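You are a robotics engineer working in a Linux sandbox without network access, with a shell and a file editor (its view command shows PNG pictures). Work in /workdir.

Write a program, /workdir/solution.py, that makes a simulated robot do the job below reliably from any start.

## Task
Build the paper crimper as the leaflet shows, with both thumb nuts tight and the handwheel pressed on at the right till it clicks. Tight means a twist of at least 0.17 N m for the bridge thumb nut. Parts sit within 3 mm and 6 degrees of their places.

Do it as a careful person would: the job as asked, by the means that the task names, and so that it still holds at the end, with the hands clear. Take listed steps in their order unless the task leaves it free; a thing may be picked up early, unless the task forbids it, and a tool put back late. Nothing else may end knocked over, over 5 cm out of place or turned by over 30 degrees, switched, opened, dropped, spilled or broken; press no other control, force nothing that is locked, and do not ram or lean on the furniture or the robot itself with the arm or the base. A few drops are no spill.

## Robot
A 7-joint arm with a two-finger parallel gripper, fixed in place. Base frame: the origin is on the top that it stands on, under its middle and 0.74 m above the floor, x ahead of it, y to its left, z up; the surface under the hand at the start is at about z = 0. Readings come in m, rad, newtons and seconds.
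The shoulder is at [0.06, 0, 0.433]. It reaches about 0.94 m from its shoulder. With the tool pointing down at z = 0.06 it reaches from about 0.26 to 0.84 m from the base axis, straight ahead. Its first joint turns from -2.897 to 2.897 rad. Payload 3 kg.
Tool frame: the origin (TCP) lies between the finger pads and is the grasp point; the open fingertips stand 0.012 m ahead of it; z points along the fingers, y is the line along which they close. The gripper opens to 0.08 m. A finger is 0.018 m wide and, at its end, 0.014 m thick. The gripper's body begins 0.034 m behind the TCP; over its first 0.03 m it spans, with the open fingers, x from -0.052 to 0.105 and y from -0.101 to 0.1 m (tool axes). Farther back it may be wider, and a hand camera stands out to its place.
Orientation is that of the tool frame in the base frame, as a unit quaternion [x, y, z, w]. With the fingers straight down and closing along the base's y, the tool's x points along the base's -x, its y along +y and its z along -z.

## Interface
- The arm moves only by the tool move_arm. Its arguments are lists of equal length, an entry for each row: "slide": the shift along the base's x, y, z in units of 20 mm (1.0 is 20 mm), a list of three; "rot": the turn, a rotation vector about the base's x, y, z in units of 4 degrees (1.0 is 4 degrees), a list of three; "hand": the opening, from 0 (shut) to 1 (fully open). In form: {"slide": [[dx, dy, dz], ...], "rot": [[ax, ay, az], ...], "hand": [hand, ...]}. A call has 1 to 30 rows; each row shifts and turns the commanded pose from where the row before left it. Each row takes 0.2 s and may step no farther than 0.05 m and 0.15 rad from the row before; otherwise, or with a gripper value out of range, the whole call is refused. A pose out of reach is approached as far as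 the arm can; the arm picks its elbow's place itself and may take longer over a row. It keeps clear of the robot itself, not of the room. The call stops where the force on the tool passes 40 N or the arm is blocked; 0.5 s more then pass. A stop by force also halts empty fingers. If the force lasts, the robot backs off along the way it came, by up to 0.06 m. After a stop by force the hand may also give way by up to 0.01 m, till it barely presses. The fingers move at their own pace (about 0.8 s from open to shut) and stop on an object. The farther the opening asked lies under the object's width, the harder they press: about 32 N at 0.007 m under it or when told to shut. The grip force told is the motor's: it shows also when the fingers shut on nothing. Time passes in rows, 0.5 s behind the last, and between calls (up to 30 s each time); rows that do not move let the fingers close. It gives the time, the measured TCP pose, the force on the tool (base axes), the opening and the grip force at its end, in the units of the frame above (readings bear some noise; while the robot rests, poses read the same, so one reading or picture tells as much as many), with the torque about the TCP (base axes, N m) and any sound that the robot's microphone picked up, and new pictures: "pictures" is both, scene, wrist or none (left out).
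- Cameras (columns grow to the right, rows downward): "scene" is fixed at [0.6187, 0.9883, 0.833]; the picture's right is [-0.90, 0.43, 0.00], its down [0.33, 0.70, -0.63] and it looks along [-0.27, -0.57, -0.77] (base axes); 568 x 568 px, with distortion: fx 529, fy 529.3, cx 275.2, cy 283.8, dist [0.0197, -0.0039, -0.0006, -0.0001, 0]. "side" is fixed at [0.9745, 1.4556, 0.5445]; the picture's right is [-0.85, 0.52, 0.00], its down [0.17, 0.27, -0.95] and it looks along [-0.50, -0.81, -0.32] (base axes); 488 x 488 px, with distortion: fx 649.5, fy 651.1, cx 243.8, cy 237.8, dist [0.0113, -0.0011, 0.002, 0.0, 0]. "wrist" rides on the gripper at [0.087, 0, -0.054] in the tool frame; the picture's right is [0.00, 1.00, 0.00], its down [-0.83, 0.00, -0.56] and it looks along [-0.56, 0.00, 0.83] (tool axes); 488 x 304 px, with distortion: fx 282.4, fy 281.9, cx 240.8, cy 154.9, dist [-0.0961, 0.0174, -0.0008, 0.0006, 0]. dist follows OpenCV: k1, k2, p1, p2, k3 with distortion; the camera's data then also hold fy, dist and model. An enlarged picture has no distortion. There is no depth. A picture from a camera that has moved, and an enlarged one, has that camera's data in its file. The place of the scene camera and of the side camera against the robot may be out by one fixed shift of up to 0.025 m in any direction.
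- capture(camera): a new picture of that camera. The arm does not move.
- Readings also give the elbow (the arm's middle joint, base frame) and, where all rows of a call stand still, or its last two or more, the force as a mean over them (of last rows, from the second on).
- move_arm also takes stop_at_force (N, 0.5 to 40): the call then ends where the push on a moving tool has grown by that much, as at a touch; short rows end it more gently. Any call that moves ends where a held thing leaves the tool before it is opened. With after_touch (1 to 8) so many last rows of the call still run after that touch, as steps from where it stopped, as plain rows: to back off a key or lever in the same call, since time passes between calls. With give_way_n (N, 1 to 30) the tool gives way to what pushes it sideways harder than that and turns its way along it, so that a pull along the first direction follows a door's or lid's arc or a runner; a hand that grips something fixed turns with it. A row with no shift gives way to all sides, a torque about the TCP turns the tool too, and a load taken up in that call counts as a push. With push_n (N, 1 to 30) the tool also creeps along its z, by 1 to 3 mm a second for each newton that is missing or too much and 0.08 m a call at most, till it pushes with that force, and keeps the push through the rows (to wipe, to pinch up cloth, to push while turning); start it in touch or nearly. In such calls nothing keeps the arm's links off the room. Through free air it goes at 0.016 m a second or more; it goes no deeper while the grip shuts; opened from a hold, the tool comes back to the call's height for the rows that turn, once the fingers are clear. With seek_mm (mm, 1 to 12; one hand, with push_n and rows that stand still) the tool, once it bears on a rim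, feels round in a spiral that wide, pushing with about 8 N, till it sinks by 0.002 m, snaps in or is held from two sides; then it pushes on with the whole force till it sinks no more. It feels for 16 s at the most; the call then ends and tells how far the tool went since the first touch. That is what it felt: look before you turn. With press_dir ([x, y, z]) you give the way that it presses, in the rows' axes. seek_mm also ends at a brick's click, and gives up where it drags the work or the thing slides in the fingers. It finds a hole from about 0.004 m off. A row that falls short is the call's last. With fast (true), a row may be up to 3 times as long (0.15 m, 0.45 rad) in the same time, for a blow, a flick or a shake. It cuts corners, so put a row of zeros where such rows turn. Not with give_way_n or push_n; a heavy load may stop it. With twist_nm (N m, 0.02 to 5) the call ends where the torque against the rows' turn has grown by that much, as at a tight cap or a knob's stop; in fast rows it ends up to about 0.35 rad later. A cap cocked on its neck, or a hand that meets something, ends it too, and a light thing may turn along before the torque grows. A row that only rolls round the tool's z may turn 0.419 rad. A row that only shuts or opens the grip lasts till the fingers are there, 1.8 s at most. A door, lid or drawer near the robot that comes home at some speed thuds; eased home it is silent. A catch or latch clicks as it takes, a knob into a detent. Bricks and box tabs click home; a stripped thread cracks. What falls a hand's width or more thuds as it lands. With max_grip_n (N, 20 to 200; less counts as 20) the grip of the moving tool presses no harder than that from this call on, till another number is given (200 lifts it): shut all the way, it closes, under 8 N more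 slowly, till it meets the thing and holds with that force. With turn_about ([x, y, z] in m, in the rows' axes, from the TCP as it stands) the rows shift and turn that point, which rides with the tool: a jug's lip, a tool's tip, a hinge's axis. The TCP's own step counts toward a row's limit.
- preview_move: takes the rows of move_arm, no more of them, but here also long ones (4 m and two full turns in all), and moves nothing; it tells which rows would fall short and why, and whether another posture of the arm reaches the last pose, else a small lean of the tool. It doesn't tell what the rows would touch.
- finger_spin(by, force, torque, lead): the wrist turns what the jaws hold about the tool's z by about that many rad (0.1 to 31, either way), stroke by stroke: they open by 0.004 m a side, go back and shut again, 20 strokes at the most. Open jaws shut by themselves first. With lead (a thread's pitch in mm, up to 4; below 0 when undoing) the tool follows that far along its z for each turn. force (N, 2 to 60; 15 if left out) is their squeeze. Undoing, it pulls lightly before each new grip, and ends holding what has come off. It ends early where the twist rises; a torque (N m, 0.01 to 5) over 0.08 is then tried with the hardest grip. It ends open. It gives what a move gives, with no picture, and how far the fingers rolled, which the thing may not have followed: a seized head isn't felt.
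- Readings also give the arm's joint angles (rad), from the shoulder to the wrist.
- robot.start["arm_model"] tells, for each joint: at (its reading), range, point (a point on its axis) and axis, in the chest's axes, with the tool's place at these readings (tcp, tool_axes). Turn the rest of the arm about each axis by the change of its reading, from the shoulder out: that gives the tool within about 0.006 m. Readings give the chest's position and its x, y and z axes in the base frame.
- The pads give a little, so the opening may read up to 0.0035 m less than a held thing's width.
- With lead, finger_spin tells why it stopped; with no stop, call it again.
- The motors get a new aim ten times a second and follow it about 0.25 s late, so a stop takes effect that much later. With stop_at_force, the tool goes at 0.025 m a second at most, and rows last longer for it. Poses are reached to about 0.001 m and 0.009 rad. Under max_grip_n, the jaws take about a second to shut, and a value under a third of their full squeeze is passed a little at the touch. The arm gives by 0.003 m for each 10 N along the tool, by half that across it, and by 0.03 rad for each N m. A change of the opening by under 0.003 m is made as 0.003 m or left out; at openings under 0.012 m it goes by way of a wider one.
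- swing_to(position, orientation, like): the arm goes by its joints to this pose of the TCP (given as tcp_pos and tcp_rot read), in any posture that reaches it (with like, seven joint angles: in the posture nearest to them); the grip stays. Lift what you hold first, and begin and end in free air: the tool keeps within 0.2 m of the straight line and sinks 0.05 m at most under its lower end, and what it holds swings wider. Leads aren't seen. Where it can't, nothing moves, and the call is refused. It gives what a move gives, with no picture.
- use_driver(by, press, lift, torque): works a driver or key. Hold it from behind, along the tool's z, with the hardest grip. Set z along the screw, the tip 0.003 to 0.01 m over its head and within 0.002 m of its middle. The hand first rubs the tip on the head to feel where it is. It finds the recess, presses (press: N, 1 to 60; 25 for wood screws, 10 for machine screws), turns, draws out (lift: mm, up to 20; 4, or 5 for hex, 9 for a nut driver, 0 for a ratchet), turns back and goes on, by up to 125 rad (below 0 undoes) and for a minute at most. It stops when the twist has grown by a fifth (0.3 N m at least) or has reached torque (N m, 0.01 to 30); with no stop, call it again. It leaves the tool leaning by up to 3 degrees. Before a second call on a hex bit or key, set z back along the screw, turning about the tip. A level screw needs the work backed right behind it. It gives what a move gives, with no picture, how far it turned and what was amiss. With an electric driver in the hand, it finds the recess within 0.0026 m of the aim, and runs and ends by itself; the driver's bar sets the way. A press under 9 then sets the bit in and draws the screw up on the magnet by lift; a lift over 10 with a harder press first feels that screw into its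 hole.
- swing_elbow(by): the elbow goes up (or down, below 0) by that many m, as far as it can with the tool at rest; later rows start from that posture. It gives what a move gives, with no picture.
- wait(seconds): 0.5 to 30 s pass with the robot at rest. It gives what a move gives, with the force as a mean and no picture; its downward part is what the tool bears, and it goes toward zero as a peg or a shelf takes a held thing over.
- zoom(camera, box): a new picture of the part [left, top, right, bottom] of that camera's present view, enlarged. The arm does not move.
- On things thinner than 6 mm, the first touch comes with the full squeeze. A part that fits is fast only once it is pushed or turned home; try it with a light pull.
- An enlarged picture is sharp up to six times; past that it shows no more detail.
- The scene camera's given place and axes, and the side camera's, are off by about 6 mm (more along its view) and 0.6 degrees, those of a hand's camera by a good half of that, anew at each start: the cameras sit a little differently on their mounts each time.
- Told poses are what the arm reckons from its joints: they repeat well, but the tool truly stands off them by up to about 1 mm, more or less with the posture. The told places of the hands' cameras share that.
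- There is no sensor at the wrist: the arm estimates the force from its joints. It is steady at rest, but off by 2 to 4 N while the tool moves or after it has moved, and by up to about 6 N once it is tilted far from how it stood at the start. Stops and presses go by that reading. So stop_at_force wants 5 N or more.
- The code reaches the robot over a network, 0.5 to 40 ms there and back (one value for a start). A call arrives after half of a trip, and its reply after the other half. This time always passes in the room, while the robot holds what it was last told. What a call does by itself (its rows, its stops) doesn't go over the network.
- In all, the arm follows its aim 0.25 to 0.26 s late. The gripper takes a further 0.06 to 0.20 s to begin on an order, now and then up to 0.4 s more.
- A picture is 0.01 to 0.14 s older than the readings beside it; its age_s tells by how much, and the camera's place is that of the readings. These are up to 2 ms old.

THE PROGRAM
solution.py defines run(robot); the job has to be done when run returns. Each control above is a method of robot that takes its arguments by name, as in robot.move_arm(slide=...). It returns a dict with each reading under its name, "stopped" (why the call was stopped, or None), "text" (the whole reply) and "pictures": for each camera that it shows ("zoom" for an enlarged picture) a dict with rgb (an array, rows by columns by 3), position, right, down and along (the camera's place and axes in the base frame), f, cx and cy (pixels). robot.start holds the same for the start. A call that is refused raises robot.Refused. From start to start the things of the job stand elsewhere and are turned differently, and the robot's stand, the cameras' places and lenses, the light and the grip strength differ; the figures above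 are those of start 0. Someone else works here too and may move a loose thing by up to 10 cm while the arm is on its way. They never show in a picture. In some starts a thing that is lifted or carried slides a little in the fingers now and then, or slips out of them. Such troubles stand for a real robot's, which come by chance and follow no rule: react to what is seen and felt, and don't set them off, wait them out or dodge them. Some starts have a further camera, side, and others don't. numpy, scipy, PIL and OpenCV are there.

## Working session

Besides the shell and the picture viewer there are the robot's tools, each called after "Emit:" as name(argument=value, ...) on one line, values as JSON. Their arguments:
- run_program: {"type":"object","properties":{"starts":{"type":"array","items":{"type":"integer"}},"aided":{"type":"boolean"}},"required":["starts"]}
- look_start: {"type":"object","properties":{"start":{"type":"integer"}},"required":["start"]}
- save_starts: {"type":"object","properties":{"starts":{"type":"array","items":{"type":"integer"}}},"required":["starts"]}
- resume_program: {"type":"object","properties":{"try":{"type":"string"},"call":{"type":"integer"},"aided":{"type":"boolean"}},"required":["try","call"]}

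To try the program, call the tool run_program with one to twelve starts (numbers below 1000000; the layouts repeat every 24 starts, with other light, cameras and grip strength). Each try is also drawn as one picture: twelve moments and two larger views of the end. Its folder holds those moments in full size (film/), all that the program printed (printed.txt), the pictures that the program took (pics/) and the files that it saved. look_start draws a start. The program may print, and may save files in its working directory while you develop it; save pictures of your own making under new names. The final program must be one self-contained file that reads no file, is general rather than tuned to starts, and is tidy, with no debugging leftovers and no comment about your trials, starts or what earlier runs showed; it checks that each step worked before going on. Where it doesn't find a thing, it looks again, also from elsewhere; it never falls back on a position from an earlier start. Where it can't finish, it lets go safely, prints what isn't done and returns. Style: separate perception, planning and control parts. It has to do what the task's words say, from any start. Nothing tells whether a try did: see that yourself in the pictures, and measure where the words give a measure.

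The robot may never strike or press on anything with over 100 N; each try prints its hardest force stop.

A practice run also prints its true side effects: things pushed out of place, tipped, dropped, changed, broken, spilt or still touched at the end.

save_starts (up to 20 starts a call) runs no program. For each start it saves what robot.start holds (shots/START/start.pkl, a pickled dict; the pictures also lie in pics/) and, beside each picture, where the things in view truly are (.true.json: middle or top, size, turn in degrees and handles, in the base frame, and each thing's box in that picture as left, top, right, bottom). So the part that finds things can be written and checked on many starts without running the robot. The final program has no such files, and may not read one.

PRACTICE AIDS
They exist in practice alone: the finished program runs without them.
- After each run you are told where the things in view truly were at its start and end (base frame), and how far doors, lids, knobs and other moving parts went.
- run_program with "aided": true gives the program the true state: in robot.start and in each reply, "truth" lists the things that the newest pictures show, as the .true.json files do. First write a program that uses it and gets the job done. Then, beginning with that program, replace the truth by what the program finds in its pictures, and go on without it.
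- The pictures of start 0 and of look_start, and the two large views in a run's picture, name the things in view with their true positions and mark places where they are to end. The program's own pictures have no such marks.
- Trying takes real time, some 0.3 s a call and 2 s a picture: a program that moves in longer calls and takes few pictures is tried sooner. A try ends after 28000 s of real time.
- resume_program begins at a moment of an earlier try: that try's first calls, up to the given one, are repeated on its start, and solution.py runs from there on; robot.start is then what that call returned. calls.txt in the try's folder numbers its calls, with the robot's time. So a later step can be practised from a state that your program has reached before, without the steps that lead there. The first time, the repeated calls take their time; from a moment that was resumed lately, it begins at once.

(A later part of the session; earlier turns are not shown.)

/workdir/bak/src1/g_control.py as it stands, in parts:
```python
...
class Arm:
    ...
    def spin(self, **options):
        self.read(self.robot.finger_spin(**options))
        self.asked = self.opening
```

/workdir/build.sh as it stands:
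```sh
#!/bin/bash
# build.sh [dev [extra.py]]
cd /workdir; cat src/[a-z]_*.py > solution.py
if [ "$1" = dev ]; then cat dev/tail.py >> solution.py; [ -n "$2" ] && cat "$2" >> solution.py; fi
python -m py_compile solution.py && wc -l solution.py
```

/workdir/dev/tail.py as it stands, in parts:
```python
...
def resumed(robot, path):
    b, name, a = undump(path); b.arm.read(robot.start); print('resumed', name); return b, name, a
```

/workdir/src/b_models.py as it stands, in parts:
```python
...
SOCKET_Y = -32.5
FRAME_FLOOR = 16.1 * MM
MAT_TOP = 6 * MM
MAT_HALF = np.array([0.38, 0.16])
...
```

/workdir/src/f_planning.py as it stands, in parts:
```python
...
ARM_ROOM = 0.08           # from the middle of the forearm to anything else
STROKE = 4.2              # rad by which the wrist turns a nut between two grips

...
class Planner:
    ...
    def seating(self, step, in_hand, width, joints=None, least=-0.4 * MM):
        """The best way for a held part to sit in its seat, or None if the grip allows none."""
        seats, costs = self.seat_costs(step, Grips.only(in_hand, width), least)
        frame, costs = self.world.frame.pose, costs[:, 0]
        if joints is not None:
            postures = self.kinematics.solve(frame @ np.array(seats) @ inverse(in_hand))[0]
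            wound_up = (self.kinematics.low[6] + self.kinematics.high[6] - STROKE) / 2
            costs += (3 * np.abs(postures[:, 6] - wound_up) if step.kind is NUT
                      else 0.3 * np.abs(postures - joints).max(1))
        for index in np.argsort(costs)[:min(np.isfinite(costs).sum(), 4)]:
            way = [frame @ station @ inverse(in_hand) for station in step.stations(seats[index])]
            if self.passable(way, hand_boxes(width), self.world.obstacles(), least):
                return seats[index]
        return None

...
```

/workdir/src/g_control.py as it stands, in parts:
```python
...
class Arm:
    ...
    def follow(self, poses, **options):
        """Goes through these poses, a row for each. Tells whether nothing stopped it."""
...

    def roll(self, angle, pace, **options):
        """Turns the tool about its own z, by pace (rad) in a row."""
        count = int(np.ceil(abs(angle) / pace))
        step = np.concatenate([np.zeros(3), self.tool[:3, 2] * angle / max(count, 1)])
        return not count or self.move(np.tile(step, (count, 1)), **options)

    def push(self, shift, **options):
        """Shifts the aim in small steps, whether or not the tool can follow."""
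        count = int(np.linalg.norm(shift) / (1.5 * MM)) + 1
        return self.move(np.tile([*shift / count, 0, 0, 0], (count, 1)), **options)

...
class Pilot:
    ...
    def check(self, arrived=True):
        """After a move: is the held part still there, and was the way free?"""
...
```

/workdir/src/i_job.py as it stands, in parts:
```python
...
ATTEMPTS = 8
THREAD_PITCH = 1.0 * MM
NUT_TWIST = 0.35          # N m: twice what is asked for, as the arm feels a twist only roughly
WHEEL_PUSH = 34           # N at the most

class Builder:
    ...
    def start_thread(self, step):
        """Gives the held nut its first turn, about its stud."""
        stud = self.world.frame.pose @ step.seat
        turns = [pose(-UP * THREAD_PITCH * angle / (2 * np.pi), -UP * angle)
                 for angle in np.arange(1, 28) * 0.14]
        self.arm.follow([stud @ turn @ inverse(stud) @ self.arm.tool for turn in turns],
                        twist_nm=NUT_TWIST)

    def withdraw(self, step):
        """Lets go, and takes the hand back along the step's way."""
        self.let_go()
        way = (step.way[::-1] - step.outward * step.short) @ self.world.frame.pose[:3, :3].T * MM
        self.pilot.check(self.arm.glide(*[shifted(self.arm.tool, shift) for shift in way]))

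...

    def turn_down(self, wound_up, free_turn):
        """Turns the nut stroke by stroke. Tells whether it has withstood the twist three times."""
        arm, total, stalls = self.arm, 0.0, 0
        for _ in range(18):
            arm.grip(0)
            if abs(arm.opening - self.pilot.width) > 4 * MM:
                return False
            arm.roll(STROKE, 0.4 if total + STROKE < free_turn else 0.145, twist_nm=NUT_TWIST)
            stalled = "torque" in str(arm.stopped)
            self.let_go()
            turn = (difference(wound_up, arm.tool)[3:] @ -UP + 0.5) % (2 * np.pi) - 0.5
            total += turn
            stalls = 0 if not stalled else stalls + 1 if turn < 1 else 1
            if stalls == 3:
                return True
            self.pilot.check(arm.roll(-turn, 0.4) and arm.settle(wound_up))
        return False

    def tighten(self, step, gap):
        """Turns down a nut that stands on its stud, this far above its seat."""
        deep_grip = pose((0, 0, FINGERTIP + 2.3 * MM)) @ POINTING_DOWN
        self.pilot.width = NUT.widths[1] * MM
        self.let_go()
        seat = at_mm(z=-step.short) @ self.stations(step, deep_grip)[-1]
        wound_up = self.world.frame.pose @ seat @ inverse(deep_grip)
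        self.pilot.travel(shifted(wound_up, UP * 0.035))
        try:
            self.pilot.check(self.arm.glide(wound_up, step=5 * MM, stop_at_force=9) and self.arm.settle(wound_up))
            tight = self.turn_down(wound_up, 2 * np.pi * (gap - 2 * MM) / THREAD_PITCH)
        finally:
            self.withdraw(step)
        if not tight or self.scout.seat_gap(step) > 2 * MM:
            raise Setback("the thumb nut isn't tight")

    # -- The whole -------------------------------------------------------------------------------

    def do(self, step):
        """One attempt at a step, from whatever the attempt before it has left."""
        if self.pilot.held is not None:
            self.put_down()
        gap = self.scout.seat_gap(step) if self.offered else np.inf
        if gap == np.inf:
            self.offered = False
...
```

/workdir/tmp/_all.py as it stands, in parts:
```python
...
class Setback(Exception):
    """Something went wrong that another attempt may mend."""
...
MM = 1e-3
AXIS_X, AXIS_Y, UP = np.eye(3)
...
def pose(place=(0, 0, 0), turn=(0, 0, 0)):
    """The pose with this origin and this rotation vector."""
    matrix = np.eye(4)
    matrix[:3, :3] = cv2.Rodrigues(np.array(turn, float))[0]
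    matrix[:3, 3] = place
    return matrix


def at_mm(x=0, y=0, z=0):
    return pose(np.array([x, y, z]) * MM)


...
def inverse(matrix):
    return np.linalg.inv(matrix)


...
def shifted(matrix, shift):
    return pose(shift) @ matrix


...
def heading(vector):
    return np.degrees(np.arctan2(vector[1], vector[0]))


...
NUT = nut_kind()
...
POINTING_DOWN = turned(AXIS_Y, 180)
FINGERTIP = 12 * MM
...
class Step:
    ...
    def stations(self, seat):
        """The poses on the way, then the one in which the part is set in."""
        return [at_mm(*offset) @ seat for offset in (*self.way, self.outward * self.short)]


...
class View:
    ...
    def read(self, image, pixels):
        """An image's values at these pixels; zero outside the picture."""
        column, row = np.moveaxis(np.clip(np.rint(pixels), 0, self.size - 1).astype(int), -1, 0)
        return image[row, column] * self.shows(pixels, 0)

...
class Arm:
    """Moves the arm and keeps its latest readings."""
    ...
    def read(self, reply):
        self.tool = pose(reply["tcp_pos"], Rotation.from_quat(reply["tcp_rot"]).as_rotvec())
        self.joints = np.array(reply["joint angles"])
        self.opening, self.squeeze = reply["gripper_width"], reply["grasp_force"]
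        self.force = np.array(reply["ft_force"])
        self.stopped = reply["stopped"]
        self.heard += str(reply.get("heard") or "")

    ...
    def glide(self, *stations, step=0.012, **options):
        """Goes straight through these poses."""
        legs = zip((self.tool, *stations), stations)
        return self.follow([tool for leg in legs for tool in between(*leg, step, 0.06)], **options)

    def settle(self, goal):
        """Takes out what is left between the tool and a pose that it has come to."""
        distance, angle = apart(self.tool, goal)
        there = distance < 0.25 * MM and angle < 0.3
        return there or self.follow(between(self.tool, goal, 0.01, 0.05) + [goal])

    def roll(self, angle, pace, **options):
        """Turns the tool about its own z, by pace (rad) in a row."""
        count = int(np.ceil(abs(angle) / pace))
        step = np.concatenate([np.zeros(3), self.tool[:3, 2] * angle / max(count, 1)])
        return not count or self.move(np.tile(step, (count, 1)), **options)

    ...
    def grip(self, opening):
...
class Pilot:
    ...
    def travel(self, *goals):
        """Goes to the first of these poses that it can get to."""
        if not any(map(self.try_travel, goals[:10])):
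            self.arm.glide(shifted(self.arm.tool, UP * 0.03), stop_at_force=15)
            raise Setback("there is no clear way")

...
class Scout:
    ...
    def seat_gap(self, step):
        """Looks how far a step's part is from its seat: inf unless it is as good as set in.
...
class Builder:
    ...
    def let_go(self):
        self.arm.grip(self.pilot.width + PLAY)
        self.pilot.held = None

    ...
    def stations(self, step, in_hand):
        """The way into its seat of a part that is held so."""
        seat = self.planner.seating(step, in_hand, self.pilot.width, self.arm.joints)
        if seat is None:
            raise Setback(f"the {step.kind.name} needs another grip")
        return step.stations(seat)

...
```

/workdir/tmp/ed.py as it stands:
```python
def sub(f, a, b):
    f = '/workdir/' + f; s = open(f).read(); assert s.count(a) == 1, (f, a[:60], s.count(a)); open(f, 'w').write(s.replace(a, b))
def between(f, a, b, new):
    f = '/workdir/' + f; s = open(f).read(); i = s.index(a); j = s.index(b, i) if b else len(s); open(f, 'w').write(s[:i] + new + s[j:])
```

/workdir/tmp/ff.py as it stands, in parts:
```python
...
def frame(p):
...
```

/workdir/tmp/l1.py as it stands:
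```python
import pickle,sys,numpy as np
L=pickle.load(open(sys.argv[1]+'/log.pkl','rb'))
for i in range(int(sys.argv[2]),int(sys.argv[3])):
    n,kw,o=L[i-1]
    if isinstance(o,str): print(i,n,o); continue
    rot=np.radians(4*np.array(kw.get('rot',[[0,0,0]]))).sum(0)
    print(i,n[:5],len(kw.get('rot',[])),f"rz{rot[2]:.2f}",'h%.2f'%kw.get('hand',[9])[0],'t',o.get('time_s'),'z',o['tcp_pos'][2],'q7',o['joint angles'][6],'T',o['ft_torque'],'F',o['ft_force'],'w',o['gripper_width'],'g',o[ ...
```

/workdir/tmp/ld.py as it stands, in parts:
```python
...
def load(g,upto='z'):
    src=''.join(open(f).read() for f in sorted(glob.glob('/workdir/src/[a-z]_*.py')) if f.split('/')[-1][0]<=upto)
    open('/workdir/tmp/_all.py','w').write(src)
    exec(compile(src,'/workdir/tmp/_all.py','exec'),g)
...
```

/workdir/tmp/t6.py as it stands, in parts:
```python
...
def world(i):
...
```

```bash
cd /workdir; cat > dev/x_nut.py <<'E'
def DEV(robot):
    arm = Arm(robot); arm.asked = 0
    def nut():
        o = robot.capture(camera='wrist')
        c = [t for t in o['truth'] if 'nut' in t['name']]
        t = min(c, key=lambda t: np.linalg.norm(np.array(t['centre']) - arm.tool[:3, 3]))
        return {k: v for k, v in t.items() if k not in ('name', 'box', 'size')}
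    def rep(tag):
        o = robot.wait(seconds=0.5); arm.read(o)
        print('R', tag, 'yaw %.1f' % heading(arm.tool[:3, 0]), 'T', o['ft_torque'], 'w', o['gripper_width'], nut())
    rep('start')
    arm.roll(2.4, 0.145); rep('2.4')
    for i in range(14):
        arm.roll(0.12, 0.04); rep(f'step{i}')
    arm.grip(0.0345); rep('open')
    arm.roll(-3.0, 0.4); rep('back')
    arm.grip(0); rep('shut')
    for i in range(8):
        arm.roll(0.05, 0.025); rep(f'again{i}')
    arm.grip(0.0345); rep('open')
    for tq in (0.17, 0.25, 0.35, 0.5):
        o = robot.finger_spin(by=1.5, force=30, torque=tq, lead=1); arm.read(o); arm.asked = o['gripper_width']
        print('R', o['text'].replace('\n', ' | ')[-420:]); rep(f'spin{tq}')
    arm.grip(0); rep('shut')
    for i in range(12):
        arm.roll(-0.03, 0.015); rep(f'undo{i}')
E
./build.sh dev dev/x_nut.py
```

```text
2565 solution.py
```

Emit:
resume_program(try="025_start2", call=461, aided=true)

```text
start 2: the program ran to its end; ended at 915 s after 134 calls; force stops 0; side effects: crimp nut1 is still touched; picture: runs/026_start2/film.png
truly, at the start (base frame, m): paper crimper frame middle [0.49, -0.271, 0.064], turned -57.0 degrees; silver drive roller middle [0.723, -0.15, 0.024], turned -96.0 degrees; gold top roller middle [0.276, -0.167, 0.024], turned -87.0 degrees; white bearing block middle [0.288, -0.303, 0.02], turned -128.0 degrees; black pressure block middle [0.361, -0.404, 0.014], turned -98.0 degrees; white bearing block middle [0.658, -0.298, 0.02], turned -88.0 degrees; black pressure block middle [0.73, -0.337, 0.014], turned 142.0 degrees; silver bridge middle [0.303, -0.356, 0.017], turned 2.0 degrees; black feed plate middle [0.673, -0.406, 0.019], turned -72.0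 degrees; bridge thumb nut middle [0.177, -0.266, 0.012], turned -173.0 degrees; bridge thumb nut middle [0.747, -0.217, 0.012], turned 19.0 degrees; black handwheel middle [0.778, -0.338, 0.034], turned -178.0 degrees; blue project board middle [0.499, -0.269, 0.011], turned 2.0 degrees; paper crimper leaflet middle [0.469, 0.065, 0.133], turned -2.0 degrees
truly, at the end (base frame, m): paper crimper frame middle [0.491, -0.27, 0.064], turned -57.0 degrees; silver drive roller middle [0.51, -0.268, 0.056], turned 33.0 degrees; gold top roller middle [0.506, -0.261, 0.084], turned -147.0 degrees; white bearing block middle [0.534, -0.304, 0.076], turned -57.0 degrees; black pressure block middle [0.478, -0.218, 0.098], turned 123.0 degrees; white bearing block middle [0.478, -0.218, 0.076], turned -57.0 degrees; black pressure block middle [0.534, -0.303, 0.098], turned 123.0 degrees; silver bridge middle [0.506, -0.26, 0.11], turned -57.0 degrees; black feed plate middle [0.673, -0.406, 0.019], turned -72.0 degrees; bridge thumb nut middle [0.549, -0.293, 0.119], turned -128.0 degrees; bridge thumb nut middle [0.462, -0.228, 0.119], turned 178.0 degrees; black handwheel middle [0.779, -0.338, 0.034], turned -178.0 degrees; blue project board middle [0.5, -0.268, 0.011], turned 2.0 degrees; paper crimper leaflet middle [0.469, 0.065, 0.133], turned -2.0 degrees
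ot_top_z': [0.113, 0.125]}
R undo6 yaw 67.6 T [-0.15, 0.01, -0.19] w 0.0237 {'centre': [0.462, -0.228, 0.119], 'yaw': 169.0, 'tilt': 0, 'foot_top_z': [0.113, 0.125]}
R undo7 yaw 69.2 T [-0.21, -0.36, -0.19] w 0.0237 {'centre': [0.462, -0.228, 0.119], 'yaw': 170.0, 'tilt': 0, 'foot_top_z': [0.113, 0.125]}
R undo8 yaw 71.0 T [-0.18, 0.09, -0.11] w 0.0237 {'centre': [0.462, -0.228, 0.119], 'yaw': 172.0, 'tilt': 0, 'foot_top_z': [0.113, 0.125]}
R undo9 yaw 73.0 T [-0.2, -0.01, -0.15] w 0.0237 {'centre': [0.462, -0.228, 0.119], 'yaw': 175.0, 'tilt': 0, 'foot_top_z': [0.113, 0.125]}
R undo10 yaw 74.7 T [-0.21, -0.36, -0.27] w 0.0237 {'centre': [0.462, -0.228, 0.119], 'yaw': 176.0, 'tilt': 0, 'foot_top_z': [0.113, 0.125]}
R undo11 yaw 76.4 T [-0.2, -0.33, -0.24] w 0.0237 {'centre': [0.462, -0.228, 0.119], 'yaw': 178.0, 'tilt': 0, 'foot_top_z': [0.113, 0.125]}
calls 134 sim 915.5 cpu 2 wall 325
```

```bash
cd /workdir; grep '^R' runs/026_start2/dev.txt | sed "s/'centre': //; s/, 'tilt.*//" | cut -c1-520
```

```text
R start yaw -42.2 T [-0.12, -0.1, -0.23] w 0.0241 {[0.462, -0.228, 0.12], 'yaw': 142.0
R 2.4 yaw 179.7 T [-0.22, -0.08, -0.23] w 0.0241 {[0.462, -0.228, 0.12], 'yaw': 4.0
R step0 yaw 173.1 T [-0.32, -0.17, -0.25] w 0.0241 {[0.462, -0.228, 0.12], 'yaw': -2.0
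R step1 yaw 166.4 T [-0.13, -0.09, -0.28] w 0.0241 {[0.462, -0.228, 0.12], 'yaw': -9.0
R step2 yaw 159.4 T [-0.04, -0.2, -0.24] w 0.0241 {[0.462, -0.228, 0.12], 'yaw': -16.0
R step3 yaw 152.5 T [-0.23, -0.08, -0.2] w 0.0241 {[0.462, -0.228, 0.12], 'yaw': -23.0
R step4 yaw 145.9 T [-0.26, -0.17, -0.1] w 0.0241 {[0.462, -0.228, 0.12], 'yaw': -29.0
R step5 yaw 138.9 T [-0.18, -0.14, -0.29] w 0.0241 {[0.462, -0.228, 0.12], 'yaw': -36.0
R step6 yaw 131.9 T [0.02, -0.03, -0.29] w 0.0241 {[0.462, -0.228, 0.12], 'yaw': -43.0
R step7 yaw 125.2 T [-0.12, 0.09, -0.17] w 0.0241 {[0.462, -0.228, 0.12], 'yaw': -50.0
R step8 yaw 118.4 T [-0.06, 0.01, -0.14] w 0.0241 {[0.462, -0.228, 0.12], 'yaw': -56.0
R step9 yaw 111.4 T [0.02, -0.05, -0.17] w 0.0241 {[0.462, -0.228, 0.12], 'yaw': -63.0
R step10 yaw 104.5 T [-0.02, -0.29, -0.28] w 0.0241 {[0.462, -0.228, 0.12], 'yaw': -70.0
R step11 yaw 97.9 T [0.03, -0.27, -0.2] w 0.0241 {[0.462, -0.228, 0.119], 'yaw': -77.0
R step12 yaw 91.0 T [0.02, -0.07, 0.0] w 0.0241 {[0.462, -0.228, 0.119], 'yaw': -83.0
R step13 yaw 84.0 T [0.06, 0.12, -0.2] w 0.0241 {[0.462, -0.228, 0.119], 'yaw': -90.0
R open yaw 84.0 T [0.16, -0.02, -0.23] w 0.034 {[0.462, -0.228, 0.119], 'yaw': -90.0
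R back yaw -104.4 T [-0.17, 0.04, -0.03] w 0.034 {[0.462, -0.228, 0.119], 'yaw': -90.0
R shut yaw -104.4 T [-0.16, 0.03, -0.05] w 0.0237 {[0.462, -0.228, 0.119], 'yaw': -90.0
R again0 yaw -107.0 T [0.01, 0.18, -0.09] w 0.0237 {[0.462, -0.228, 0.119], 'yaw': -93.0
R again1 yaw -109.8 T [-0.03, 0.16, -0.06] w 0.0237 {[0.462, -0.228, 0.119], 'yaw': -96.0
R again2 yaw -112.8 T [-0.18, 0.03, -0.16] w 0.0237 {[0.462, -0.228, 0.119], 'yaw': -99.0
R again3 yaw -115.6 T [-0.14, 0.01, -0.15] w 0.0237 {[0.462, -0.228, 0.119], 'yaw': -102.0
R again4 yaw -118.4 T [-0.15, -0.14, -0.11] w 0.0237 {[0.462, -0.228, 0.119], 'yaw': -104.0
R again5 yaw -121.2 T [0.03, -0.1, -0.26] w 0.0237 {[0.462, -0.228, 0.119], 'yaw': -107.0
R again6 yaw -124.2 T [0.01, -0.16, -0.28] w 0.0237 {[0.462, -0.228, 0.119], 'yaw': -110.0
R again7 yaw -126.9 T [-0.05, -0.12, -0.26] w 0.0237 {[0.462, -0.228, 0.119], 'yaw': -113.0
R open yaw -126.9 T [-0.09, -0.05, -0.28] w 0.0348 {[0.462, -0.228, 0.119], 'yaw': -113.0
R 7] | mean force: [1.07, -0.02, -0.65] | ft_torque: [-0.08, -0.12, -0.16] | gripper_width: 0.0377 | grasp_force: 0.1 | joint angles: [0.101, 0.497, -0.499, 2.435, 0.714, 0.354, -0.548] | elbow: [0.2771, -0.018, 0.6761] | chest position: [0.0, 0.0, 0.4331] | chest axes: [[1.0, 0.0, 0.0], [0.0, 1.0, 0.0], [0.0, 0.0, 1.0]] | fingers rolled: 1.047 | strokes: 3 | stopped: the twist at the wrist rose to the torque asked for
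R spin0.17 yaw 152.5 T [-0.08, -0.13, -0.16] w 0.0377 {[0.462, -0.228, 0.119], 'yaw': 167.0
R  0.6] | mean force: [0.47, -0.75, 0.57] | ft_torque: [-0.1, -0.36, -0.26] | gripper_width: 0.0377 | grasp_force: 0.0 | joint angles: [0.099, 0.499, -0.499, 2.433, 0.721, 0.358, -0.497] | elbow: [0.278, -0.018, 0.6761] | chest position: [0.0, 0.0, 0.4331] | chest axes: [[1.0, 0.0, 0.0], [0.0, 1.0, 0.0], [0.0, 0.0, 1.0]] | fingers rolled: 0.035 | strokes: 2 | stopped: the twist at the wrist rose to the torque asked for
R spin0.25 yaw 149.0 T [-0.09, -0.36, -0.26] w 0.0377 {[0.462, -0.228, 0.119], 'yaw': 164.0
R , 0.2] | mean force: [1.14, 0.49, 0.21] | ft_torque: [-0.23, -0.21, -0.37] | gripper_width: 0.0377 | grasp_force: 0.1 | joint angles: [0.113, 0.504, -0.511, 2.428, 0.742, 0.363, -0.386] | elbow: [0.279, -0.016, 0.675] | chest position: [0.0, 0.0, 0.4331] | chest axes: [[1.0, 0.0, 0.0], [0.0, 1.0, 0.0], [0.0, 0.0, 1.0]] | fingers rolled: 0.035 | strokes: 2 | stopped: the twist at the wrist rose to the torque asked for
R spin0.35 yaw 141.7 T [-0.21, -0.21, -0.37] w 0.0377 {[0.462, -0.228, 0.119], 'yaw': 159.0
R  | tcp_rot: [0.884, 0.468, -0.002, -0.004] | ft_force: [1.4, 0.1, -0.2] | mean force: [1.4, 0.09, -0.13] | ft_torque: [-0.17, -0.06, -0.02] | gripper_width: 0.0377 | grasp_force: 0.0 | joint angles: [0.218, 0.539, -0.604, 2.419, 0.85, 0.403, 1.04] | elbow: [0.285, 0.0019, 0.6691] | chest position: [0.0, 0.0, 0.4331] | chest axes: [[1.0, 0.0, 0.0], [0.0, 1.0, 0.0], [0.0, 0.0, 1.0]] | fingers rolled: 1.501 | strokes: 2
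R spin0.5 yaw 55.8 T [-0.19, -0.07, -0.01] w 0.0377 {[0.462, -0.228, 0.119], 'yaw': 158.0
R shut yaw 55.7 T [-0.08, 0.06, -0.02] w 0.0237 {[0.462, -0.228, 0.119], 'yaw': 158.0
R undo0 yaw 57.2 T [-0.31, 0.05, -0.24] w 0.0237 {[0.462, -0.228, 0.119], 'yaw': 159.0
R undo1 yaw 59.1 T [-0.29, -0.25, -0.11] w 0.0237 {[0.462, -0.228, 0.119], 'yaw': 161.0
R undo2 yaw 60.7 T [-0.25, 0.0, -0.29] w 0.0237 {[0.462, -0.228, 0.119], 'yaw': 162.0
R undo3 yaw 62.3 T [-0.31, -0.14, -0.15] w 0.0237 {[0.462, -0.228, 0.119], 'yaw': 164.0
R undo4 yaw 64.0 T [-0.32, -0.33, -0.19] w 0.0237 {[0.462, -0.228, 0.119], 'yaw': 165.0
R undo5 yaw 65.9 T [-0.35, -0.06, -0.3] w 0.0237 {[0.462, -0.228, 0.119], 'yaw': 167.0
R undo6 yaw 67.6 T [-0.15, 0.01, -0.19] w 0.0237 {[0.462, -0.228, 0.119], 'yaw': 169.0
R undo7 yaw 69.2 T [-0.21, -0.36, -0.19] w 0.0237 {[0.462, -0.228, 0.119], 'yaw': 170.0
R undo8 yaw 71.0 T [-0.18, 0.09, -0.11] w 0.0237 {[0.462, -0.228, 0.119], 'yaw': 172.0
R undo9 yaw 73.0 T [-0.2, -0.01, -0.15] w 0.0237 {[0.462, -0.228, 0.119], 'yaw': 175.0
R undo10 yaw 74.7 T [-0.21, -0.36, -0.27] w 0.0237 {[0.462, -0.228, 0.119], 'yaw': 176.0
R undo11 yaw 76.4 T [-0.2, -0.33, -0.24] w 0.0237 {[0.462, -0.228, 0.119], 'yaw': 178.0
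```

```bash
cd /workdir; grep -n -B1 finger_spin runs/026_start2/calls.txt; for r in runs/025_start1 runs/025_start2 runs/021_start6; do python - $r <<'E'
import pickle,sys
L=pickle.load(open(sys.argv[1]+'/log.pkl','rb')); print(max(o['grasp_force'] for n,k,o in L if not isinstance(o,str) and 'grasp_force' in o))
E
done; python tmp/l1.py runs/025_start2 420 428
cat > dev/x_nut.py <<'E'
def DEV(robot):
    b, name, (step, gap) = resumed(robot, '/workdir/runs/025_start2/state_419.pkl')
    arm = b.arm
    def nut():
        o = robot.capture(camera='wrist')
        c = [t for t in o['truth'] if 'nut' in t['name']]
        t = min(c, key=lambda t: np.linalg.norm(np.array(t['centre']) - arm.tool[:3, 3]))
        return t['centre'], t['yaw']
    deep_grip = pose((0, 0, FINGERTIP + 2.3 * MM)) @ POINTING_DOWN
    b.pilot.width = NUT.widths[1] * MM
    b.let_go()
    seat = at_mm(z=-step.short) @ b.stations(step, deep_grip)[-1]
    wound_up = shifted(b.world.frame.pose @ seat @ inverse(deep_grip), UP * gap)
    b.pilot.travel(shifted(wound_up, UP * 0.035))
    arm.glide(wound_up, step=5 * MM, stop_at_force=9); arm.settle(wound_up)
    print('R', arm.tool[:3, 3], nut())
    for by, tq in [(12, .17), (12, .17), (12, .17), (6, .17), (1, .17), (1, .17), (1, .17), (1, .17), (1, .28), (1, .28), (1, .28), (1, .28)]:
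        o = robot.finger_spin(by=by, force=20, torque=tq, lead=1); arm.read(o)
        print('R', by, tq, o['time_s'], o['tcp_pos'], o['joint angles'], o['text'].split('\n')[-3:], {k: v for k, v in o.items() if 'roll' in k}, nut())
E
./build.sh dev dev/x_nut.py
```

```text
544-544 840.8 s capture
545:545 854.4 s finger_spin
--
547-547 855.4 s capture
548:548 867.1 s finger_spin
--
550-550 868.2 s capture
551:551 879.7 s finger_spin
--
553-553 880.7 s capture
554:554 889.3 s finger_spin
29.8
33.1
44.9
420 move_ 2 rz0.00 h0.43 t 688.3 z 0.1584 q7 0.319 T [-0.26, -0.11, -0.13] F [2.0, 0.9, -0.1] w 0.034 g 0.1  
421 move_ 1 rz0.00 h0.43 t 689.1 z 0.1893 q7 0.401 T [-0.08, -0.01, -0.15] F [1.5, -0.5, -0.2] w 0.034 g 0.0  
422 swing 0 rz0.00 h9.00 t 694.2 z 0.193 q7 -2.909 T [-0.14, -0.05, -0.11] F [0.7, 0.9, -0.9] w 0.034 g 0.0  
423 move_ 2 rz0.00 h0.43 t 695.1 z 0.1632 q7 -2.904 T [-0.16, -0.14, -0.12] F [0.9, 2.1, -0.6] w 0.034 g 0.1  
424 move_ 8 rz-0.01 h0.43 t 697.2 z 0.1279 q7 -2.894 T [-0.16, 0.05, -0.17] F [2.3, 0.4, 0.5] w 0.034 g 0.0  
425 move_ 2 rz0.00 h0.43 t 698.1 z 0.1283 q7 -2.882 T [-0.13, 0.05, -0.23] F [2.4, 0.4, 0.6] w 0.034 g 0.0  
426 move_ 2 rz0.00 h0.00 t 699.4 z 0.1283 q7 -2.889 T [-0.05, 0.07, -0.27] F [0.6, -2.1, 0.6] w 0.0241 g 31.7  
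427 move_ 11 rz-4.20 h0.00 t 703.4 z 0.1278 q7 0.597 T [-0.2, -0.11, -0.28] F [-1.7, 3.7, 0.8] w 0.0241 g 32.0  
2558 solution.py
```

Emit:
resume_program(try="025_start2", call=419, aided=true)

```text
start 2: the program ran to its end; ended at 957 s after 31 calls; force stops 0; side effects: none; picture: runs/027_start2/film.png
truly, at the start (base frame, m): paper crimper frame middle [0.49, -0.271, 0.064], turned -57.0 degrees; silver drive roller middle [0.723, -0.15, 0.024], turned -96.0 degrees; gold top roller middle [0.276, -0.167, 0.024], turned -87.0 degrees; white bearing block middle [0.288, -0.303, 0.02], turned -128.0 degrees; black pressure block middle [0.361, -0.404, 0.014], turned -98.0 degrees; white bearing block middle [0.658, -0.298, 0.02], turned -88.0 degrees; black pressure block middle [0.73, -0.337, 0.014], turned 142.0 degrees; silver bridge middle [0.303, -0.356, 0.017], turned 2.0 degrees; black feed plate middle [0.673, -0.406, 0.019], turned -72.0 degrees; bridge thumb nut middle [0.177, -0.266, 0.012], turned -173.0 degrees; bridge thumb nut middle [0.747, -0.217, 0.012], turned 19.0 degrees; black handwheel middle [0.778, -0.338, 0.034], turned -178.0 degrees; blue project board middle [0.499, -0.269, 0.011], turned 2.0 degrees; paper crimper leaflet middle [0.469, 0.065, 0.133], turned -2.0 degrees
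truly, at the end (base frame, m): paper crimper frame middle [0.491, -0.271, 0.064], turned -57.0 degrees; silver drive roller middle [0.51, -0.268, 0.056], turned 33.0 degrees; gold top roller middle [0.506, -0.261, 0.084], turned -147.0 degrees; white bearing block middle [0.533, -0.304, 0.076], turned -57.0 degrees; black pressure block middle [0.477, -0.218, 0.098], turned 123.0 degrees; white bearing block middle [0.477, -0.218, 0.076], turned -57.0 degrees; black pressure block middle [0.533, -0.304, 0.098], turned 123.0 degrees; silver bridge middle [0.506, -0.26, 0.11], turned -57.0 degrees; black feed plate middle [0.673, -0.406, 0.019], turned -72.0 degrees; bridge thumb nut middle [0.549, -0.294, 0.119], turned -128.0 degrees; bridge thumb nut middle [0.462, -0.228, 0.119], turned 163.0 degrees; black handwheel middle [0.778, -0.338, 0.034], turned -178.0 degrees; blue project board middle [0.499, -0.268, 0.011], turned 2.0 degrees; paper crimper leaflet middle [0.469, 0.065, 0.133], turned -2.0 degrees
.1284] [-0.079, 0.456, -0.347, 2.459, 0.538, 0.29, 0.675] ['fingers rolled: 0.017', 'strokes: 2', 'stopped: the twisR 1 0.17 892.7 [0.4611, -0.2301, 0.1283] [-0.08, 0.456, -0.346, 2.459, 0.538, 0.288, 0.674] ['fingers rolled: 0.0', 'strokes: 2', 'stopped: the twist R 1 0.28 901.1 [0.4603, -0.2295, 0.1282] [0.131, 0.504, -0.525, 2.436, 0.764, 0.356, 1.517] ['chest axes: [[1.0, 0.0, 0.0], [0.0, 1.0, 0.0], [0.0, 0.0R 1 0.28 928.7 [0.46, -0.2296, 0.1277] [0.138, 0.51, -0.531, 2.435, 0.771, 0.36, 1.546] ['chest axes: [[1.0, 0.0, 0.0], [0.0, 1.0, 0.0], [0.0, 0.0, 1.R 1 0.28 943.1 [0.4603, -0.2302, 0.1279] [0.18, 0.524, -0.569, 2.428, 0.81, 0.379, 1.738] ['chest axes: [[1.0, 0.0, 0.0], [0.0, 1.0, 0.0], [0.0, 0.0, R 1 0.28 956.9 [0.4594, -0.2292, 0.1275] [0.182, 0.524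, -0.569, 2.431, 0.826, 0.377, 1.761] ['chest axes: [[1.0, 0.0, 0.0], [0.0, 1.0, 0.0], [0.0, 0.0calls 31 sim 956.9 cpu 2 wall 423
```

```bash
cd /workdir; grep '^R' runs/027_start2/dev.txt | cut -c1-320
```

```text
R [ 0.4616 -0.2289  0.1337] ([0.462, -0.229, 0.125], -46.0)
R 12 0.17 739.9 [0.4607, -0.229, 0.1321] [-0.215, 0.419, -0.239, 2.482, 0.321, 0.265, -0.574] ['chest axes: [[1.0, 0.0, 0.0], [0.0, 1.0, 0.0], [0.0, 0.0, 1.0]]', 'fingers rolled: 12.008', 'strokes: 5'] {'fingers rolled': 12.008} ([0.462, -0.229, 0.123], -14.0)
R 12 0.17 780.6 [0.4613, -0.2286, 0.1305] [0.206, 0.524, -0.593, 2.428, 0.815, 0.389, 1.663] ['chest axes: [[1.0, 0.0, 0.0], [0.0, 1.0, 0.0], [0.0, 0.0, 1.0]]', 'fingers rolled: 12.008', 'strokes: 5'] {'fingers rolled': 12.008} ([0.462, -0.229, 0.121], 15.0)
R 12 0.17 836.5 [0.4616, -0.2292, 0.1287] [-0.29, 0.424, -0.178, 2.477, 0.244, 0.26, -0.148] ['fingers rolled: 9.844', 'strokes: 6', 'stopped: the twist at the wrist rose to the torque asked for'] {'fingers rolled': 9.844} ([0.462, -0.229, 0.119], 165.0)
R 6 0.17 848.4 [0.4617, -0.2293, 0.1286] [-0.298, 0.424, -0.171, 2.477, 0.25, 0.26, -0.154] ['fingers rolled: 0.0', 'strokes: 2', 'stopped: the twist at the wrist rose to the torque asked for'] {'fingers rolled': 0.0} ([0.462, -0.229, 0.119], 165.0)
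R 1 0.17 856.9 [0.4612, -0.2295, 0.1287] [-0.075, 0.454, -0.351, 2.459, 0.515, 0.297, 0.653] ['chest axes: [[1.0, 0.0, 0.0], [0.0, 1.0, 0.0], [0.0, 0.0, 1.0]]', 'fingers rolled: 0.995', 'strokes: 1'] {'fingers rolled': 0.995} ([0.462, -0.228, 0.119], 165.0)
R 1 0.17 868.9 [0.4611, -0.2297, 0.1285] [-0.077, 0.456, -0.349, 2.459, 0.531, 0.291, 0.67] ['fingers rolled: 0.035', 'strokes: 2', 'stopped: the twist at the wrist rose to the torque asked for'] {'fingers rolled': 0.035} ([0.462, -0.228, 0.119], 165.0)
R 1 0.17 880.8 [0.4611, -0.2298, 0.1284] [-0.079, 0.456, -0.347, 2.459, 0.538, 0.29, 0.675] ['fingers rolled: 0.017', 'strokes: 2', 'stopped: the twist at the wrist rose to the torque asked for'] {'fingers rolled': 0.017} ([0.462, -0.228, 0.119], 164.0)
R 1 0.17 892.7 [0.4611, -0.2301, 0.1283] [-0.08, 0.456, -0.346, 2.459, 0.538, 0.288, 0.674] ['fingers rolled: 0.0', 'strokes: 2', 'stopped: the twist at the wrist rose to the torque asked for'] {'fingers rolled': 0.0} ([0.462, -0.228, 0.119], 164.0)
R 1 0.28 901.1 [0.4603, -0.2295, 0.1282] [0.131, 0.504, -0.525, 2.436, 0.764, 0.356, 1.517] ['chest axes: [[1.0, 0.0, 0.0], [0.0, 1.0, 0.0], [0.0, 0.0, 1.0]]', 'fingers rolled: 0.995', 'strokes: 1'] {'fingers rolled': 0.995} ([0.462, -0.228, 0.119], 164.0)
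R 1 0.28 928.7 [0.46, -0.2296, 0.1277] [0.138, 0.51, -0.531, 2.435, 0.771, 0.36, 1.546] ['chest axes: [[1.0, 0.0, 0.0], [0.0, 1.0, 0.0], [0.0, 0.0, 1.0]]', 'fingers rolled: 0.995', 'strokes: 3'] {'fingers rolled': 0.995} ([0.462, -0.228, 0.119], 164.0)
R 1 0.28 943.1 [0.4603, -0.2302, 0.1279] [0.18, 0.524, -0.569, 2.428, 0.81, 0.379, 1.738] ['chest axes: [[1.0, 0.0, 0.0], [0.0, 1.0, 0.0], [0.0, 0.0, 1.0]]', 'fingers rolled: 0.995', 'strokes: 1'] {'fingers rolled': 0.995} ([0.462, -0.228, 0.119], 163.0)
R 1 0.28 956.9 [0.4594, -0.2292, 0.1275] [0.182, 0.524, -0.569, 2.431, 0.826, 0.377, 1.761] ['chest axes: [[1.0, 0.0, 0.0], [0.0, 1.0, 0.0], [0.0, 0.0, 1.0]]', 'fingers rolled: 0.995', 'strokes: 1'] {'fingers rolled': 0.995} ([0.462, -0.228, 0.119], 163.0)
```

```bash
cd /workdir; grep finger_spin runs/027_start2/dev.txt | cut -c1-200 | head -4; cat > tmp/e1.py <<'E'
from ed import *
between('src/i_job.py','    def turn_down(self, wound_up, free_turn):','    # -- The whole ---','''    def tighten(self, step, gap):
        """Screws down a nut that stands this far above its seat, and proves its twist."""
        arm = self.arm
        deep_grip = pose((0, 0, FINGERTIP + 2.3 * MM)) @ POINTING_DOWN
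        self.pilot.width = NUT.widths[1] * MM
        self.let_go()
        nut = shifted(self.stations(step, deep_grip)[-1], UP * (gap - step.short * MM))
        grip = self.world.frame.pose @ nut @ inverse(deep_grip)
        self.pilot.travel(shifted(grip, UP * 0.035))
        try:
            self.pilot.check(arm.glide(grip, step=5 * MM, stop_at_force=9) and arm.settle(grip))
            turn = 2 * np.pi * (gap + 1.2 * MM) / THREAD_PITCH
            any(arm.spin(turn / 3, NUT_TWIST) for _ in range(3))
            proven = any(arm.spin(1.0, twist) for twist in NUT_PROOFS)
        finally:
            self.withdraw(step)
        if not proven or self.scout.seat_gap(step) > 2 * MM:
            raise Setback("the thumb nut isn't tight")

''')
sub('src/i_job.py','''THREAD_PITCH = 1.0 * MM
NUT_TWIST = 0.35          # N m: twice what is asked for, as the arm feels a twist only roughly
''','''NUT_TWIST = 0.3           # N m: well over what is asked for, as the arm feels a twist roughly
NUT_PROOFS = (0.3, 0.25, 0.2)     # a weak grip slips on the nut before it reaches the first
''')
sub('src/i_job.py','''        turns = [pose(-UP * THREAD_PITCH * angle / (2 * np.pi), -UP * angle)
                 for angle in np.arange(1, 28) * 0.14]
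        self.arm.follow([stud @ turn @ inverse(stud) @ self.arm.tool for turn in turns],
                        twist_nm=NUT_TWIST)''','''        turns = [pose(-UP * THREAD_PITCH * angle / (2 * np.pi), -UP * angle)
                 for angle in np.linspace(0, FIRST_TURN, 28)[1:]]
        self.arm.follow([stud @ turn @ inverse(stud) @ self.arm.tool for turn in turns],
                        twist_nm=1.5 * NUT_TWIST)''')
sub('src/f_planning.py','STROKE = 4.2              # rad by which the wrist turns a nut between two grips','FIRST_TURN = 3.8          # rad by which a nut is turned onto its stud before it is let go')
sub('src/f_planning.py','self.kinematics.high[6] - STROKE) / 2','self.kinematics.high[6] - FIRST_TURN) / 2')
sub('src/b_models.py','FRAME_FLOOR = 16.1 * MM\n','THREAD_PITCH = 1.0 * MM\nFRAME_FLOOR = 16.1 * MM\n')
between('src/g_control.py','    def roll(self, angle','    def push(self','''    def spin(self, angle, twist):
        """Screws in what stands between the jaws. Tells whether it met this twist on the way."""
        lead = THREAD_PITCH / MM
        self.read(self.robot.finger_spin(by=angle, force=60, torque=twist, lead=lead))
        return "torque asked for" in str(self.stopped)

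''')
E
cd tmp; python e1.py; cd ..; ./build.sh dev; grep -n "roll(" src/*
```

```text
  #8 finger_spin {'by': 12, 'force': 20, 'torque': 0.17, 'lead': 1} z0.1321 f[1.6, 1.8, 0.7] w0.0385  None fingers rolled: 12.008 strokes: 5
  #10 finger_spin {'by': 12, 'force': 20, 'torque': 0.17, 'lead': 1} z0.1305 f[1.3, -1.1, 0.9] w0.0381  None fingers rolled: 12.008 strokes: 5
  #12 finger_spin {'by': 12, 'force': 20, 'torque': 0.17, 'lead': 1} z0.1287 f[1.5, 1.1, 1.0] w0.0377  the twist at the wrist rose to the torque  fingers rolled: 9.844 strokes: 6
  #14 finger_spin {'by': 6, 'force': 20, 'torque': 0.17, 'lead': 1} z0.1286 f[1.7, -1.0, -1.1] w0.0377  the twist at the wrist rose to the torque  fingers rolled: 0.0 strokes: 2
2525 solution.py
src/b_models.py:29:    return np.roll(corners, int(along_x), axis=1) + at
src/b_models.py:112:            for start, end in zip(mark * MM, np.roll(mark, 1, axis=0) * MM):
src/d_search.py:92:    crossing = np.minimum(busy, np.maximum(np.roll(busy, 3, 0), np.roll(busy, 4, 0))).max(0)
```

```bash
cd /workdir; cat > tmp/e1.py <<'E'
from ed import *
sub('src/i_job.py','''            turn = 2 * np.pi * (gap + 1.2 * MM) / THREAD_PITCH
            any(arm.spin(turn / 3, NUT_TWIST) for _ in range(3))
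            proven = any(arm.spin(1.0, twist) for twist in NUT_PROOFS)
''','''            proven = self.turn_down(2 * np.pi * (gap + 1.2 * MM) / THREAD_PITCH)
''')
sub('src/i_job.py','''    def tighten(self, step, gap):''','''    def turn_down(self, angle):
        """Turns a nut by this angle at the most. Tells whether it then withstands a twist."""
        for _ in range(3):
            if self.arm.spin(angle / 3, NUT_TWIST):
                break
        return any(self.arm.spin(1.0, twist) for twist in NUT_PROOFS)

    def tighten(self, step, gap):''')
E
cd tmp; python e1.py; cd ..; ./build.sh dev
```

```text
2530 solution.py
```

Emit:
run_program(starts=[0,3,4,5])

```text
start 0: the program ran to its end; ended at 1345 s after 639 calls; force stops 0; side effects: none; picture: runs/028_start0/film.png
truly, at the start (base frame, m): paper crimper frame middle [0.342, 0.498, 0.064], turned 9.0 degrees; silver drive roller middle [0.216, 0.723, 0.024], turned -5.0 degrees; gold top roller middle [0.231, 0.275, 0.024], turned 2.0 degrees; white bearing block middle [0.465, 0.4, 0.02], turned 78.0 degrees; black pressure block middle [0.17, 0.42, 0.013], turned -132.0 degrees; white bearing block middle [0.264, 0.701, 0.02], turned 0.0 degrees; black pressure block middle [0.148, 0.484, 0.008], turned -177.0 degrees; silver bridge middle [0.42, 0.302, 0.017], turned 92.0 degrees; black feed plate middle [0.432, 0.698, 0.019], turned 59.0 degrees; bridge thumb nut middle [0.36, 0.177, 0.012], turned -131.0 degrees; bridge thumb nut middle [0.277, 0.75, 0.012], turned -144.0 degrees; black handwheel middle [0.404, 0.777, 0.034], turned -88.0 degrees
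truly, at the end (base frame, m): paper crimper frame middle [0.342, 0.498, 0.064], turned 9.0 degrees; silver drive roller middle [0.346, 0.516, 0.056], turned 99.0 degrees; gold top roller middle [0.339, 0.514, 0.084], turned 99.0 degrees; white bearing block middle [0.389, 0.523, 0.076], turned -171.0 degrees; black pressure block middle [0.389, 0.522, 0.098], turned 9.0 degrees; white bearing block middle [0.288, 0.507, 0.076], turned 9.0 degrees; black pressure block middle [0.289, 0.507, 0.098], turned -171.0 degrees; silver bridge middle [0.339, 0.515, 0.11], turned -171.0 degrees; black feed plate middle [0.274, 0.413, 0.027], turned -146.0 degrees; bridge thumb nut middle [0.387, 0.541, 0.119], turned 133.0 degrees; bridge thumb nut middle [0.291, 0.488, 0.119], turned 95.0 degrees; black handwheel middle [0.404, 0.777, 0.034], turned -88.0 degrees; paper crimper leaflet middle [-0.01, 0.528, 0.133], turned 93.0 degrees; blue project board middle [0.333, 0.499, 0.011], turned 92.0 degrees
Setback: the black pressure block jams.
Setback: the black pressure block has left the jaws.
Setback: the thumb nut has left the jaws.
Setback: the thumb nut has left the jaws.
Setback: the feed plate has left the jaws.
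Setback: the feed plate has left the jaws.
Setback: the feed plate isn't where it was.
Setback: the jaws didn't get round the feed plate.
Setback: the feed plate isn't where it was.
Setback: the feed plate can't be gripped.
Setback: the feed plate can't be gripped.
Setback: the feed plate can't be gripped.
Not done: feed plate, handwheel.
calls 639 sim 1344.9 cpu 323 wall 1673

start 3: the program ran to its end; ended at 773 s after 389 calls; force stops 0; side effects: none; picture: runs/028_start3/film.png
truly, at the start (base frame, m): paper crimper frame middle [0.51, -0.185, 0.064], turned -93.0 degrees; silver drive roller middle [0.701, -0.161, 0.024], turned -111.0 degrees; gold top roller middle [0.254, -0.169, 0.024], turned -94.0 degrees; white bearing block middle [0.155, -0.274, 0.02], turned -95.0 degrees; black pressure block middle [0.345, -0.431, 0.014], turned 16.0 degrees; white bearing block middle [0.714, -0.247, 0.02], turned 3.0 degrees; black pressure block middle [0.748, -0.407, 0.014], turned 78.0 degrees; silver bridge middle [0.277, -0.358, 0.017], turned 1.0 degrees; black feed plate middle [0.575, -0.363, 0.019], turned -168.0 degrees; bridge thumb nut middle [0.155, -0.317, 0.012], turned 22.0 degrees; bridge thumb nut middle [0.789, -0.276, 0.012], turned 170.0 degrees; black handwheel middle [0.753, -0.35, 0.034], turned 178.0 degrees; paper crimper leaflet middle [0.441, 0.042, 0.133], turned 8.0 degrees
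truly, at the end (base frame, m): paper crimper frame middle [0.51, -0.185, 0.064], turned -93.0 degrees; silver drive roller middle [0.527, -0.194, 0.056], turned -3.0 degrees; gold top roller middle [0.529, -0.187, 0.084], turned -3.0 degrees; white bearing block middle [0.531, -0.135, 0.076], turned -93.0 degrees; black pressure block middle [0.526, -0.237, 0.098], turned 87.0 degrees; white bearing block middle [0.526, -0.238, 0.076], turned -93.0 degrees; black pressure block middle [0.749, -0.406, 0.014], turned 78.0 degrees; silver bridge middle [0.277, -0.358, 0.017], turned 1.0 degrees; black feed plate middle [0.575, -0.363, 0.019], turned -168.0 degrees; bridge thumb nut middle [0.155, -0.317, 0.012], turned 22.0 degrees; bridge thumb nut middle [0.789, -0.276, 0.012], turned 170.0 degrees; black handwheel middle [0.753, -0.35, 0.034], turned 178.0 degrees; paper crimper leaflet middle [0.441, 0.042, 0.133], turned 8.0 degrees
Setback: the arm has met something.
Setback: the jaws didn't get round the black pressure block.
Setback: the arm has met something.
Setback: the jaws didn't get round the black pressure block.
Setback: the arm has met something.
Setback: the jaws didn't get round the black pressure block.
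Setback: the arm has met something.
Setback: the arm has met something.
Not done: black pressure block, silver bridge, thumb nut, thumb nut, feed plate, handwheel.
calls 389 sim 772.7 cpu 290 wall 871

start 4: the program ran to its end; ended at 453 s after 296 calls; force stops 0; side effects: crimp nut0 is still touched; picture: runs/028_start4/film.png
truly, at the start (base frame, m): paper crimper frame middle [0.326, 0.471, 0.064], turned 88.0 degrees; silver drive roller middle [0.235, 0.702, 0.024], turned -9.0 degrees; gold top roller middle [0.222, 0.254, 0.024], turned -1.0 degrees; white bearing block middle [0.482, 0.284, 0.02], turned 37.0 degrees; black pressure block middle [0.227, 0.36, 0.014], turned -24.0 degrees; white bearing block middle [0.201, 0.48, 0.02], turned -164.0 degrees; black pressure block middle [0.396, 0.702, 0.014], turned 112.0 degrees; silver bridge middle [0.412, 0.268, 0.017], turned 88.0 degrees; black feed plate middle [0.46, 0.614, 0.019], turned -80.0 degrees; bridge thumb nut middle [0.28, 0.232, 0.012], turned 23.0 degrees; bridge thumb nut middle [0.264, 0.802, 0.012], turned 128.0 degrees; black handwheel middle [0.427, 0.744, 0.034], turned -92.0 degrees; paper crimper leaflet middle [-0.02, 0.49, 0.133], turned 105.0 degrees
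truly, at the end (base frame, m): paper crimper frame middle [0.326, 0.471, 0.064], turned 88.0 degrees; silver drive roller middle [0.308, 0.479, 0.056], turned -2.0 degrees; gold top roller middle [0.308, 0.471, 0.084], turned -2.0 degrees; white bearing block middle [0.306, 0.42, 0.076], turned 88.0 degrees; black pressure block middle [0.31, 0.523, 0.098], turned -92.0 degrees; white bearing block middle [0.309, 0.522, 0.076], turned 89.0 degrees; black pressure block middle [0.306, 0.42, 0.098], turned 88.0 degrees; silver bridge middle [0.308, 0.472, 0.11], turned 88.0 degrees; black feed plate middle [0.46, 0.614, 0.019], turned -80.0 degrees; bridge thumb nut middle [0.32, 0.299, 0.037], turned 178.0 degrees; bridge thumb nut middle [0.264, 0.802, 0.012], turned 128.0 degrees; black handwheel middle [0.427, 0.744, 0.034], turned -92.0 degrees; blue project board middle [0.338, 0.471, 0.011], turned 88.0 degrees; paper crimper leaflet middle [-0.02, 0.49, 0.133], turned 105.0 degrees
Setback: the jaws didn't get round the thumb nut.
Setback: there is no place for the thumb nut.
Setback: there is no place for the thumb nut.
Setback: there is no place for the thumb nut.
Setback: there is no place for the thumb nut.
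Setback: there is no place for the thumb nut.
Setback: there is no place for the thumb nut.
Setback: there is no place for the thumb nut.
Setback: there is no place for the thumb nut.
Setback: there is no place for the thumb nut.
Setback: there is no place for the thumb nut.
Setback: there is no place for the thumb nut.
Setback: there is no place for the thumb nut.
Setback: there is no place for the thumb nut.
Setback: there is no place for the thumb nut.
Setback: there is no place for the thumb nut.
Not done: thumb nut, thumb nut, feed plate, handwheel.
calls 296 sim 440.0 cpu 171 wall 567

start 5: the program ran to its end; ended at 1048 s after 435 calls; force stops 0; side effects: none; picture: runs/028_start5/film.png
truly, at the start (base frame, m): paper crimper frame middle [0.5, 0.136, 0.064], turned 45.0 degrees; silver drive roller middle [0.592, 0.366, 0.024], turned -55.0 degrees; gold top roller middle [0.276, 0.05, 0.024], turned -45.0 degrees; white bearing block middle [0.349, 0.045, 0.02], turned -110.0 degrees; black pressure block middle [0.385, 0.156, 0.014], turned 161.0 degrees; white bearing block middle [0.602, 0.102, 0.02], turned 108.0 degrees; black pressure block middle [0.826, 0.283, 0.014], turned -116.0 degrees; silver bridge middle [0.424, -0.071, 0.017], turned 45.0 degrees; black feed plate middle [0.714, 0.13, 0.019], turned -111.0 degrees; bridge thumb nut middle [0.315, -0.153, 0.012], turned -123.0 degrees; bridge thumb nut middle [0.708, 0.308, 0.012], turned -85.0 degrees; black handwheel middle [0.761, 0.266, 0.034], turned -135.0 degrees; blue project board middle [0.509, 0.127, 0.011], turned 45.0 degrees
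truly, at the end (base frame, m): paper crimper frame middle [0.5, 0.136, 0.064], turned 45.0 degrees; silver drive roller middle [0.493, 0.154, 0.056], turned -45.0 degrees; gold top roller middle [0.488, 0.148, 0.084], turned 134.0 degrees; white bearing block middle [0.451, 0.113, 0.076], turned -135.0 degrees; black pressure block middle [0.524, 0.185, 0.098], turned 45.0 degrees; white bearing block middle [0.524, 0.184, 0.076], turned 44.0 degrees; black pressure block middle [0.452, 0.113, 0.098], turned 45.0 degrees; silver bridge middle [0.488, 0.149, 0.11], turned 45.0 degrees; black feed plate middle [0.523, 0.114, 0.063], turned -135.0 degrees; bridge thumb nut middle [0.465, 0.099, 0.119], turned -3.0 degrees; bridge thumb nut middle [0.51, 0.198, 0.119], turned 78.0 degrees; black handwheel middle [0.542, 0.203, 0.056], turned -45.0 degrees; paper crimper leaflet middle [0.341, 0.406, 0.133], turned 33.0 degrees
The paper crimper is built.
calls 435 sim 1048.3 cpu 207 wall 1397
```

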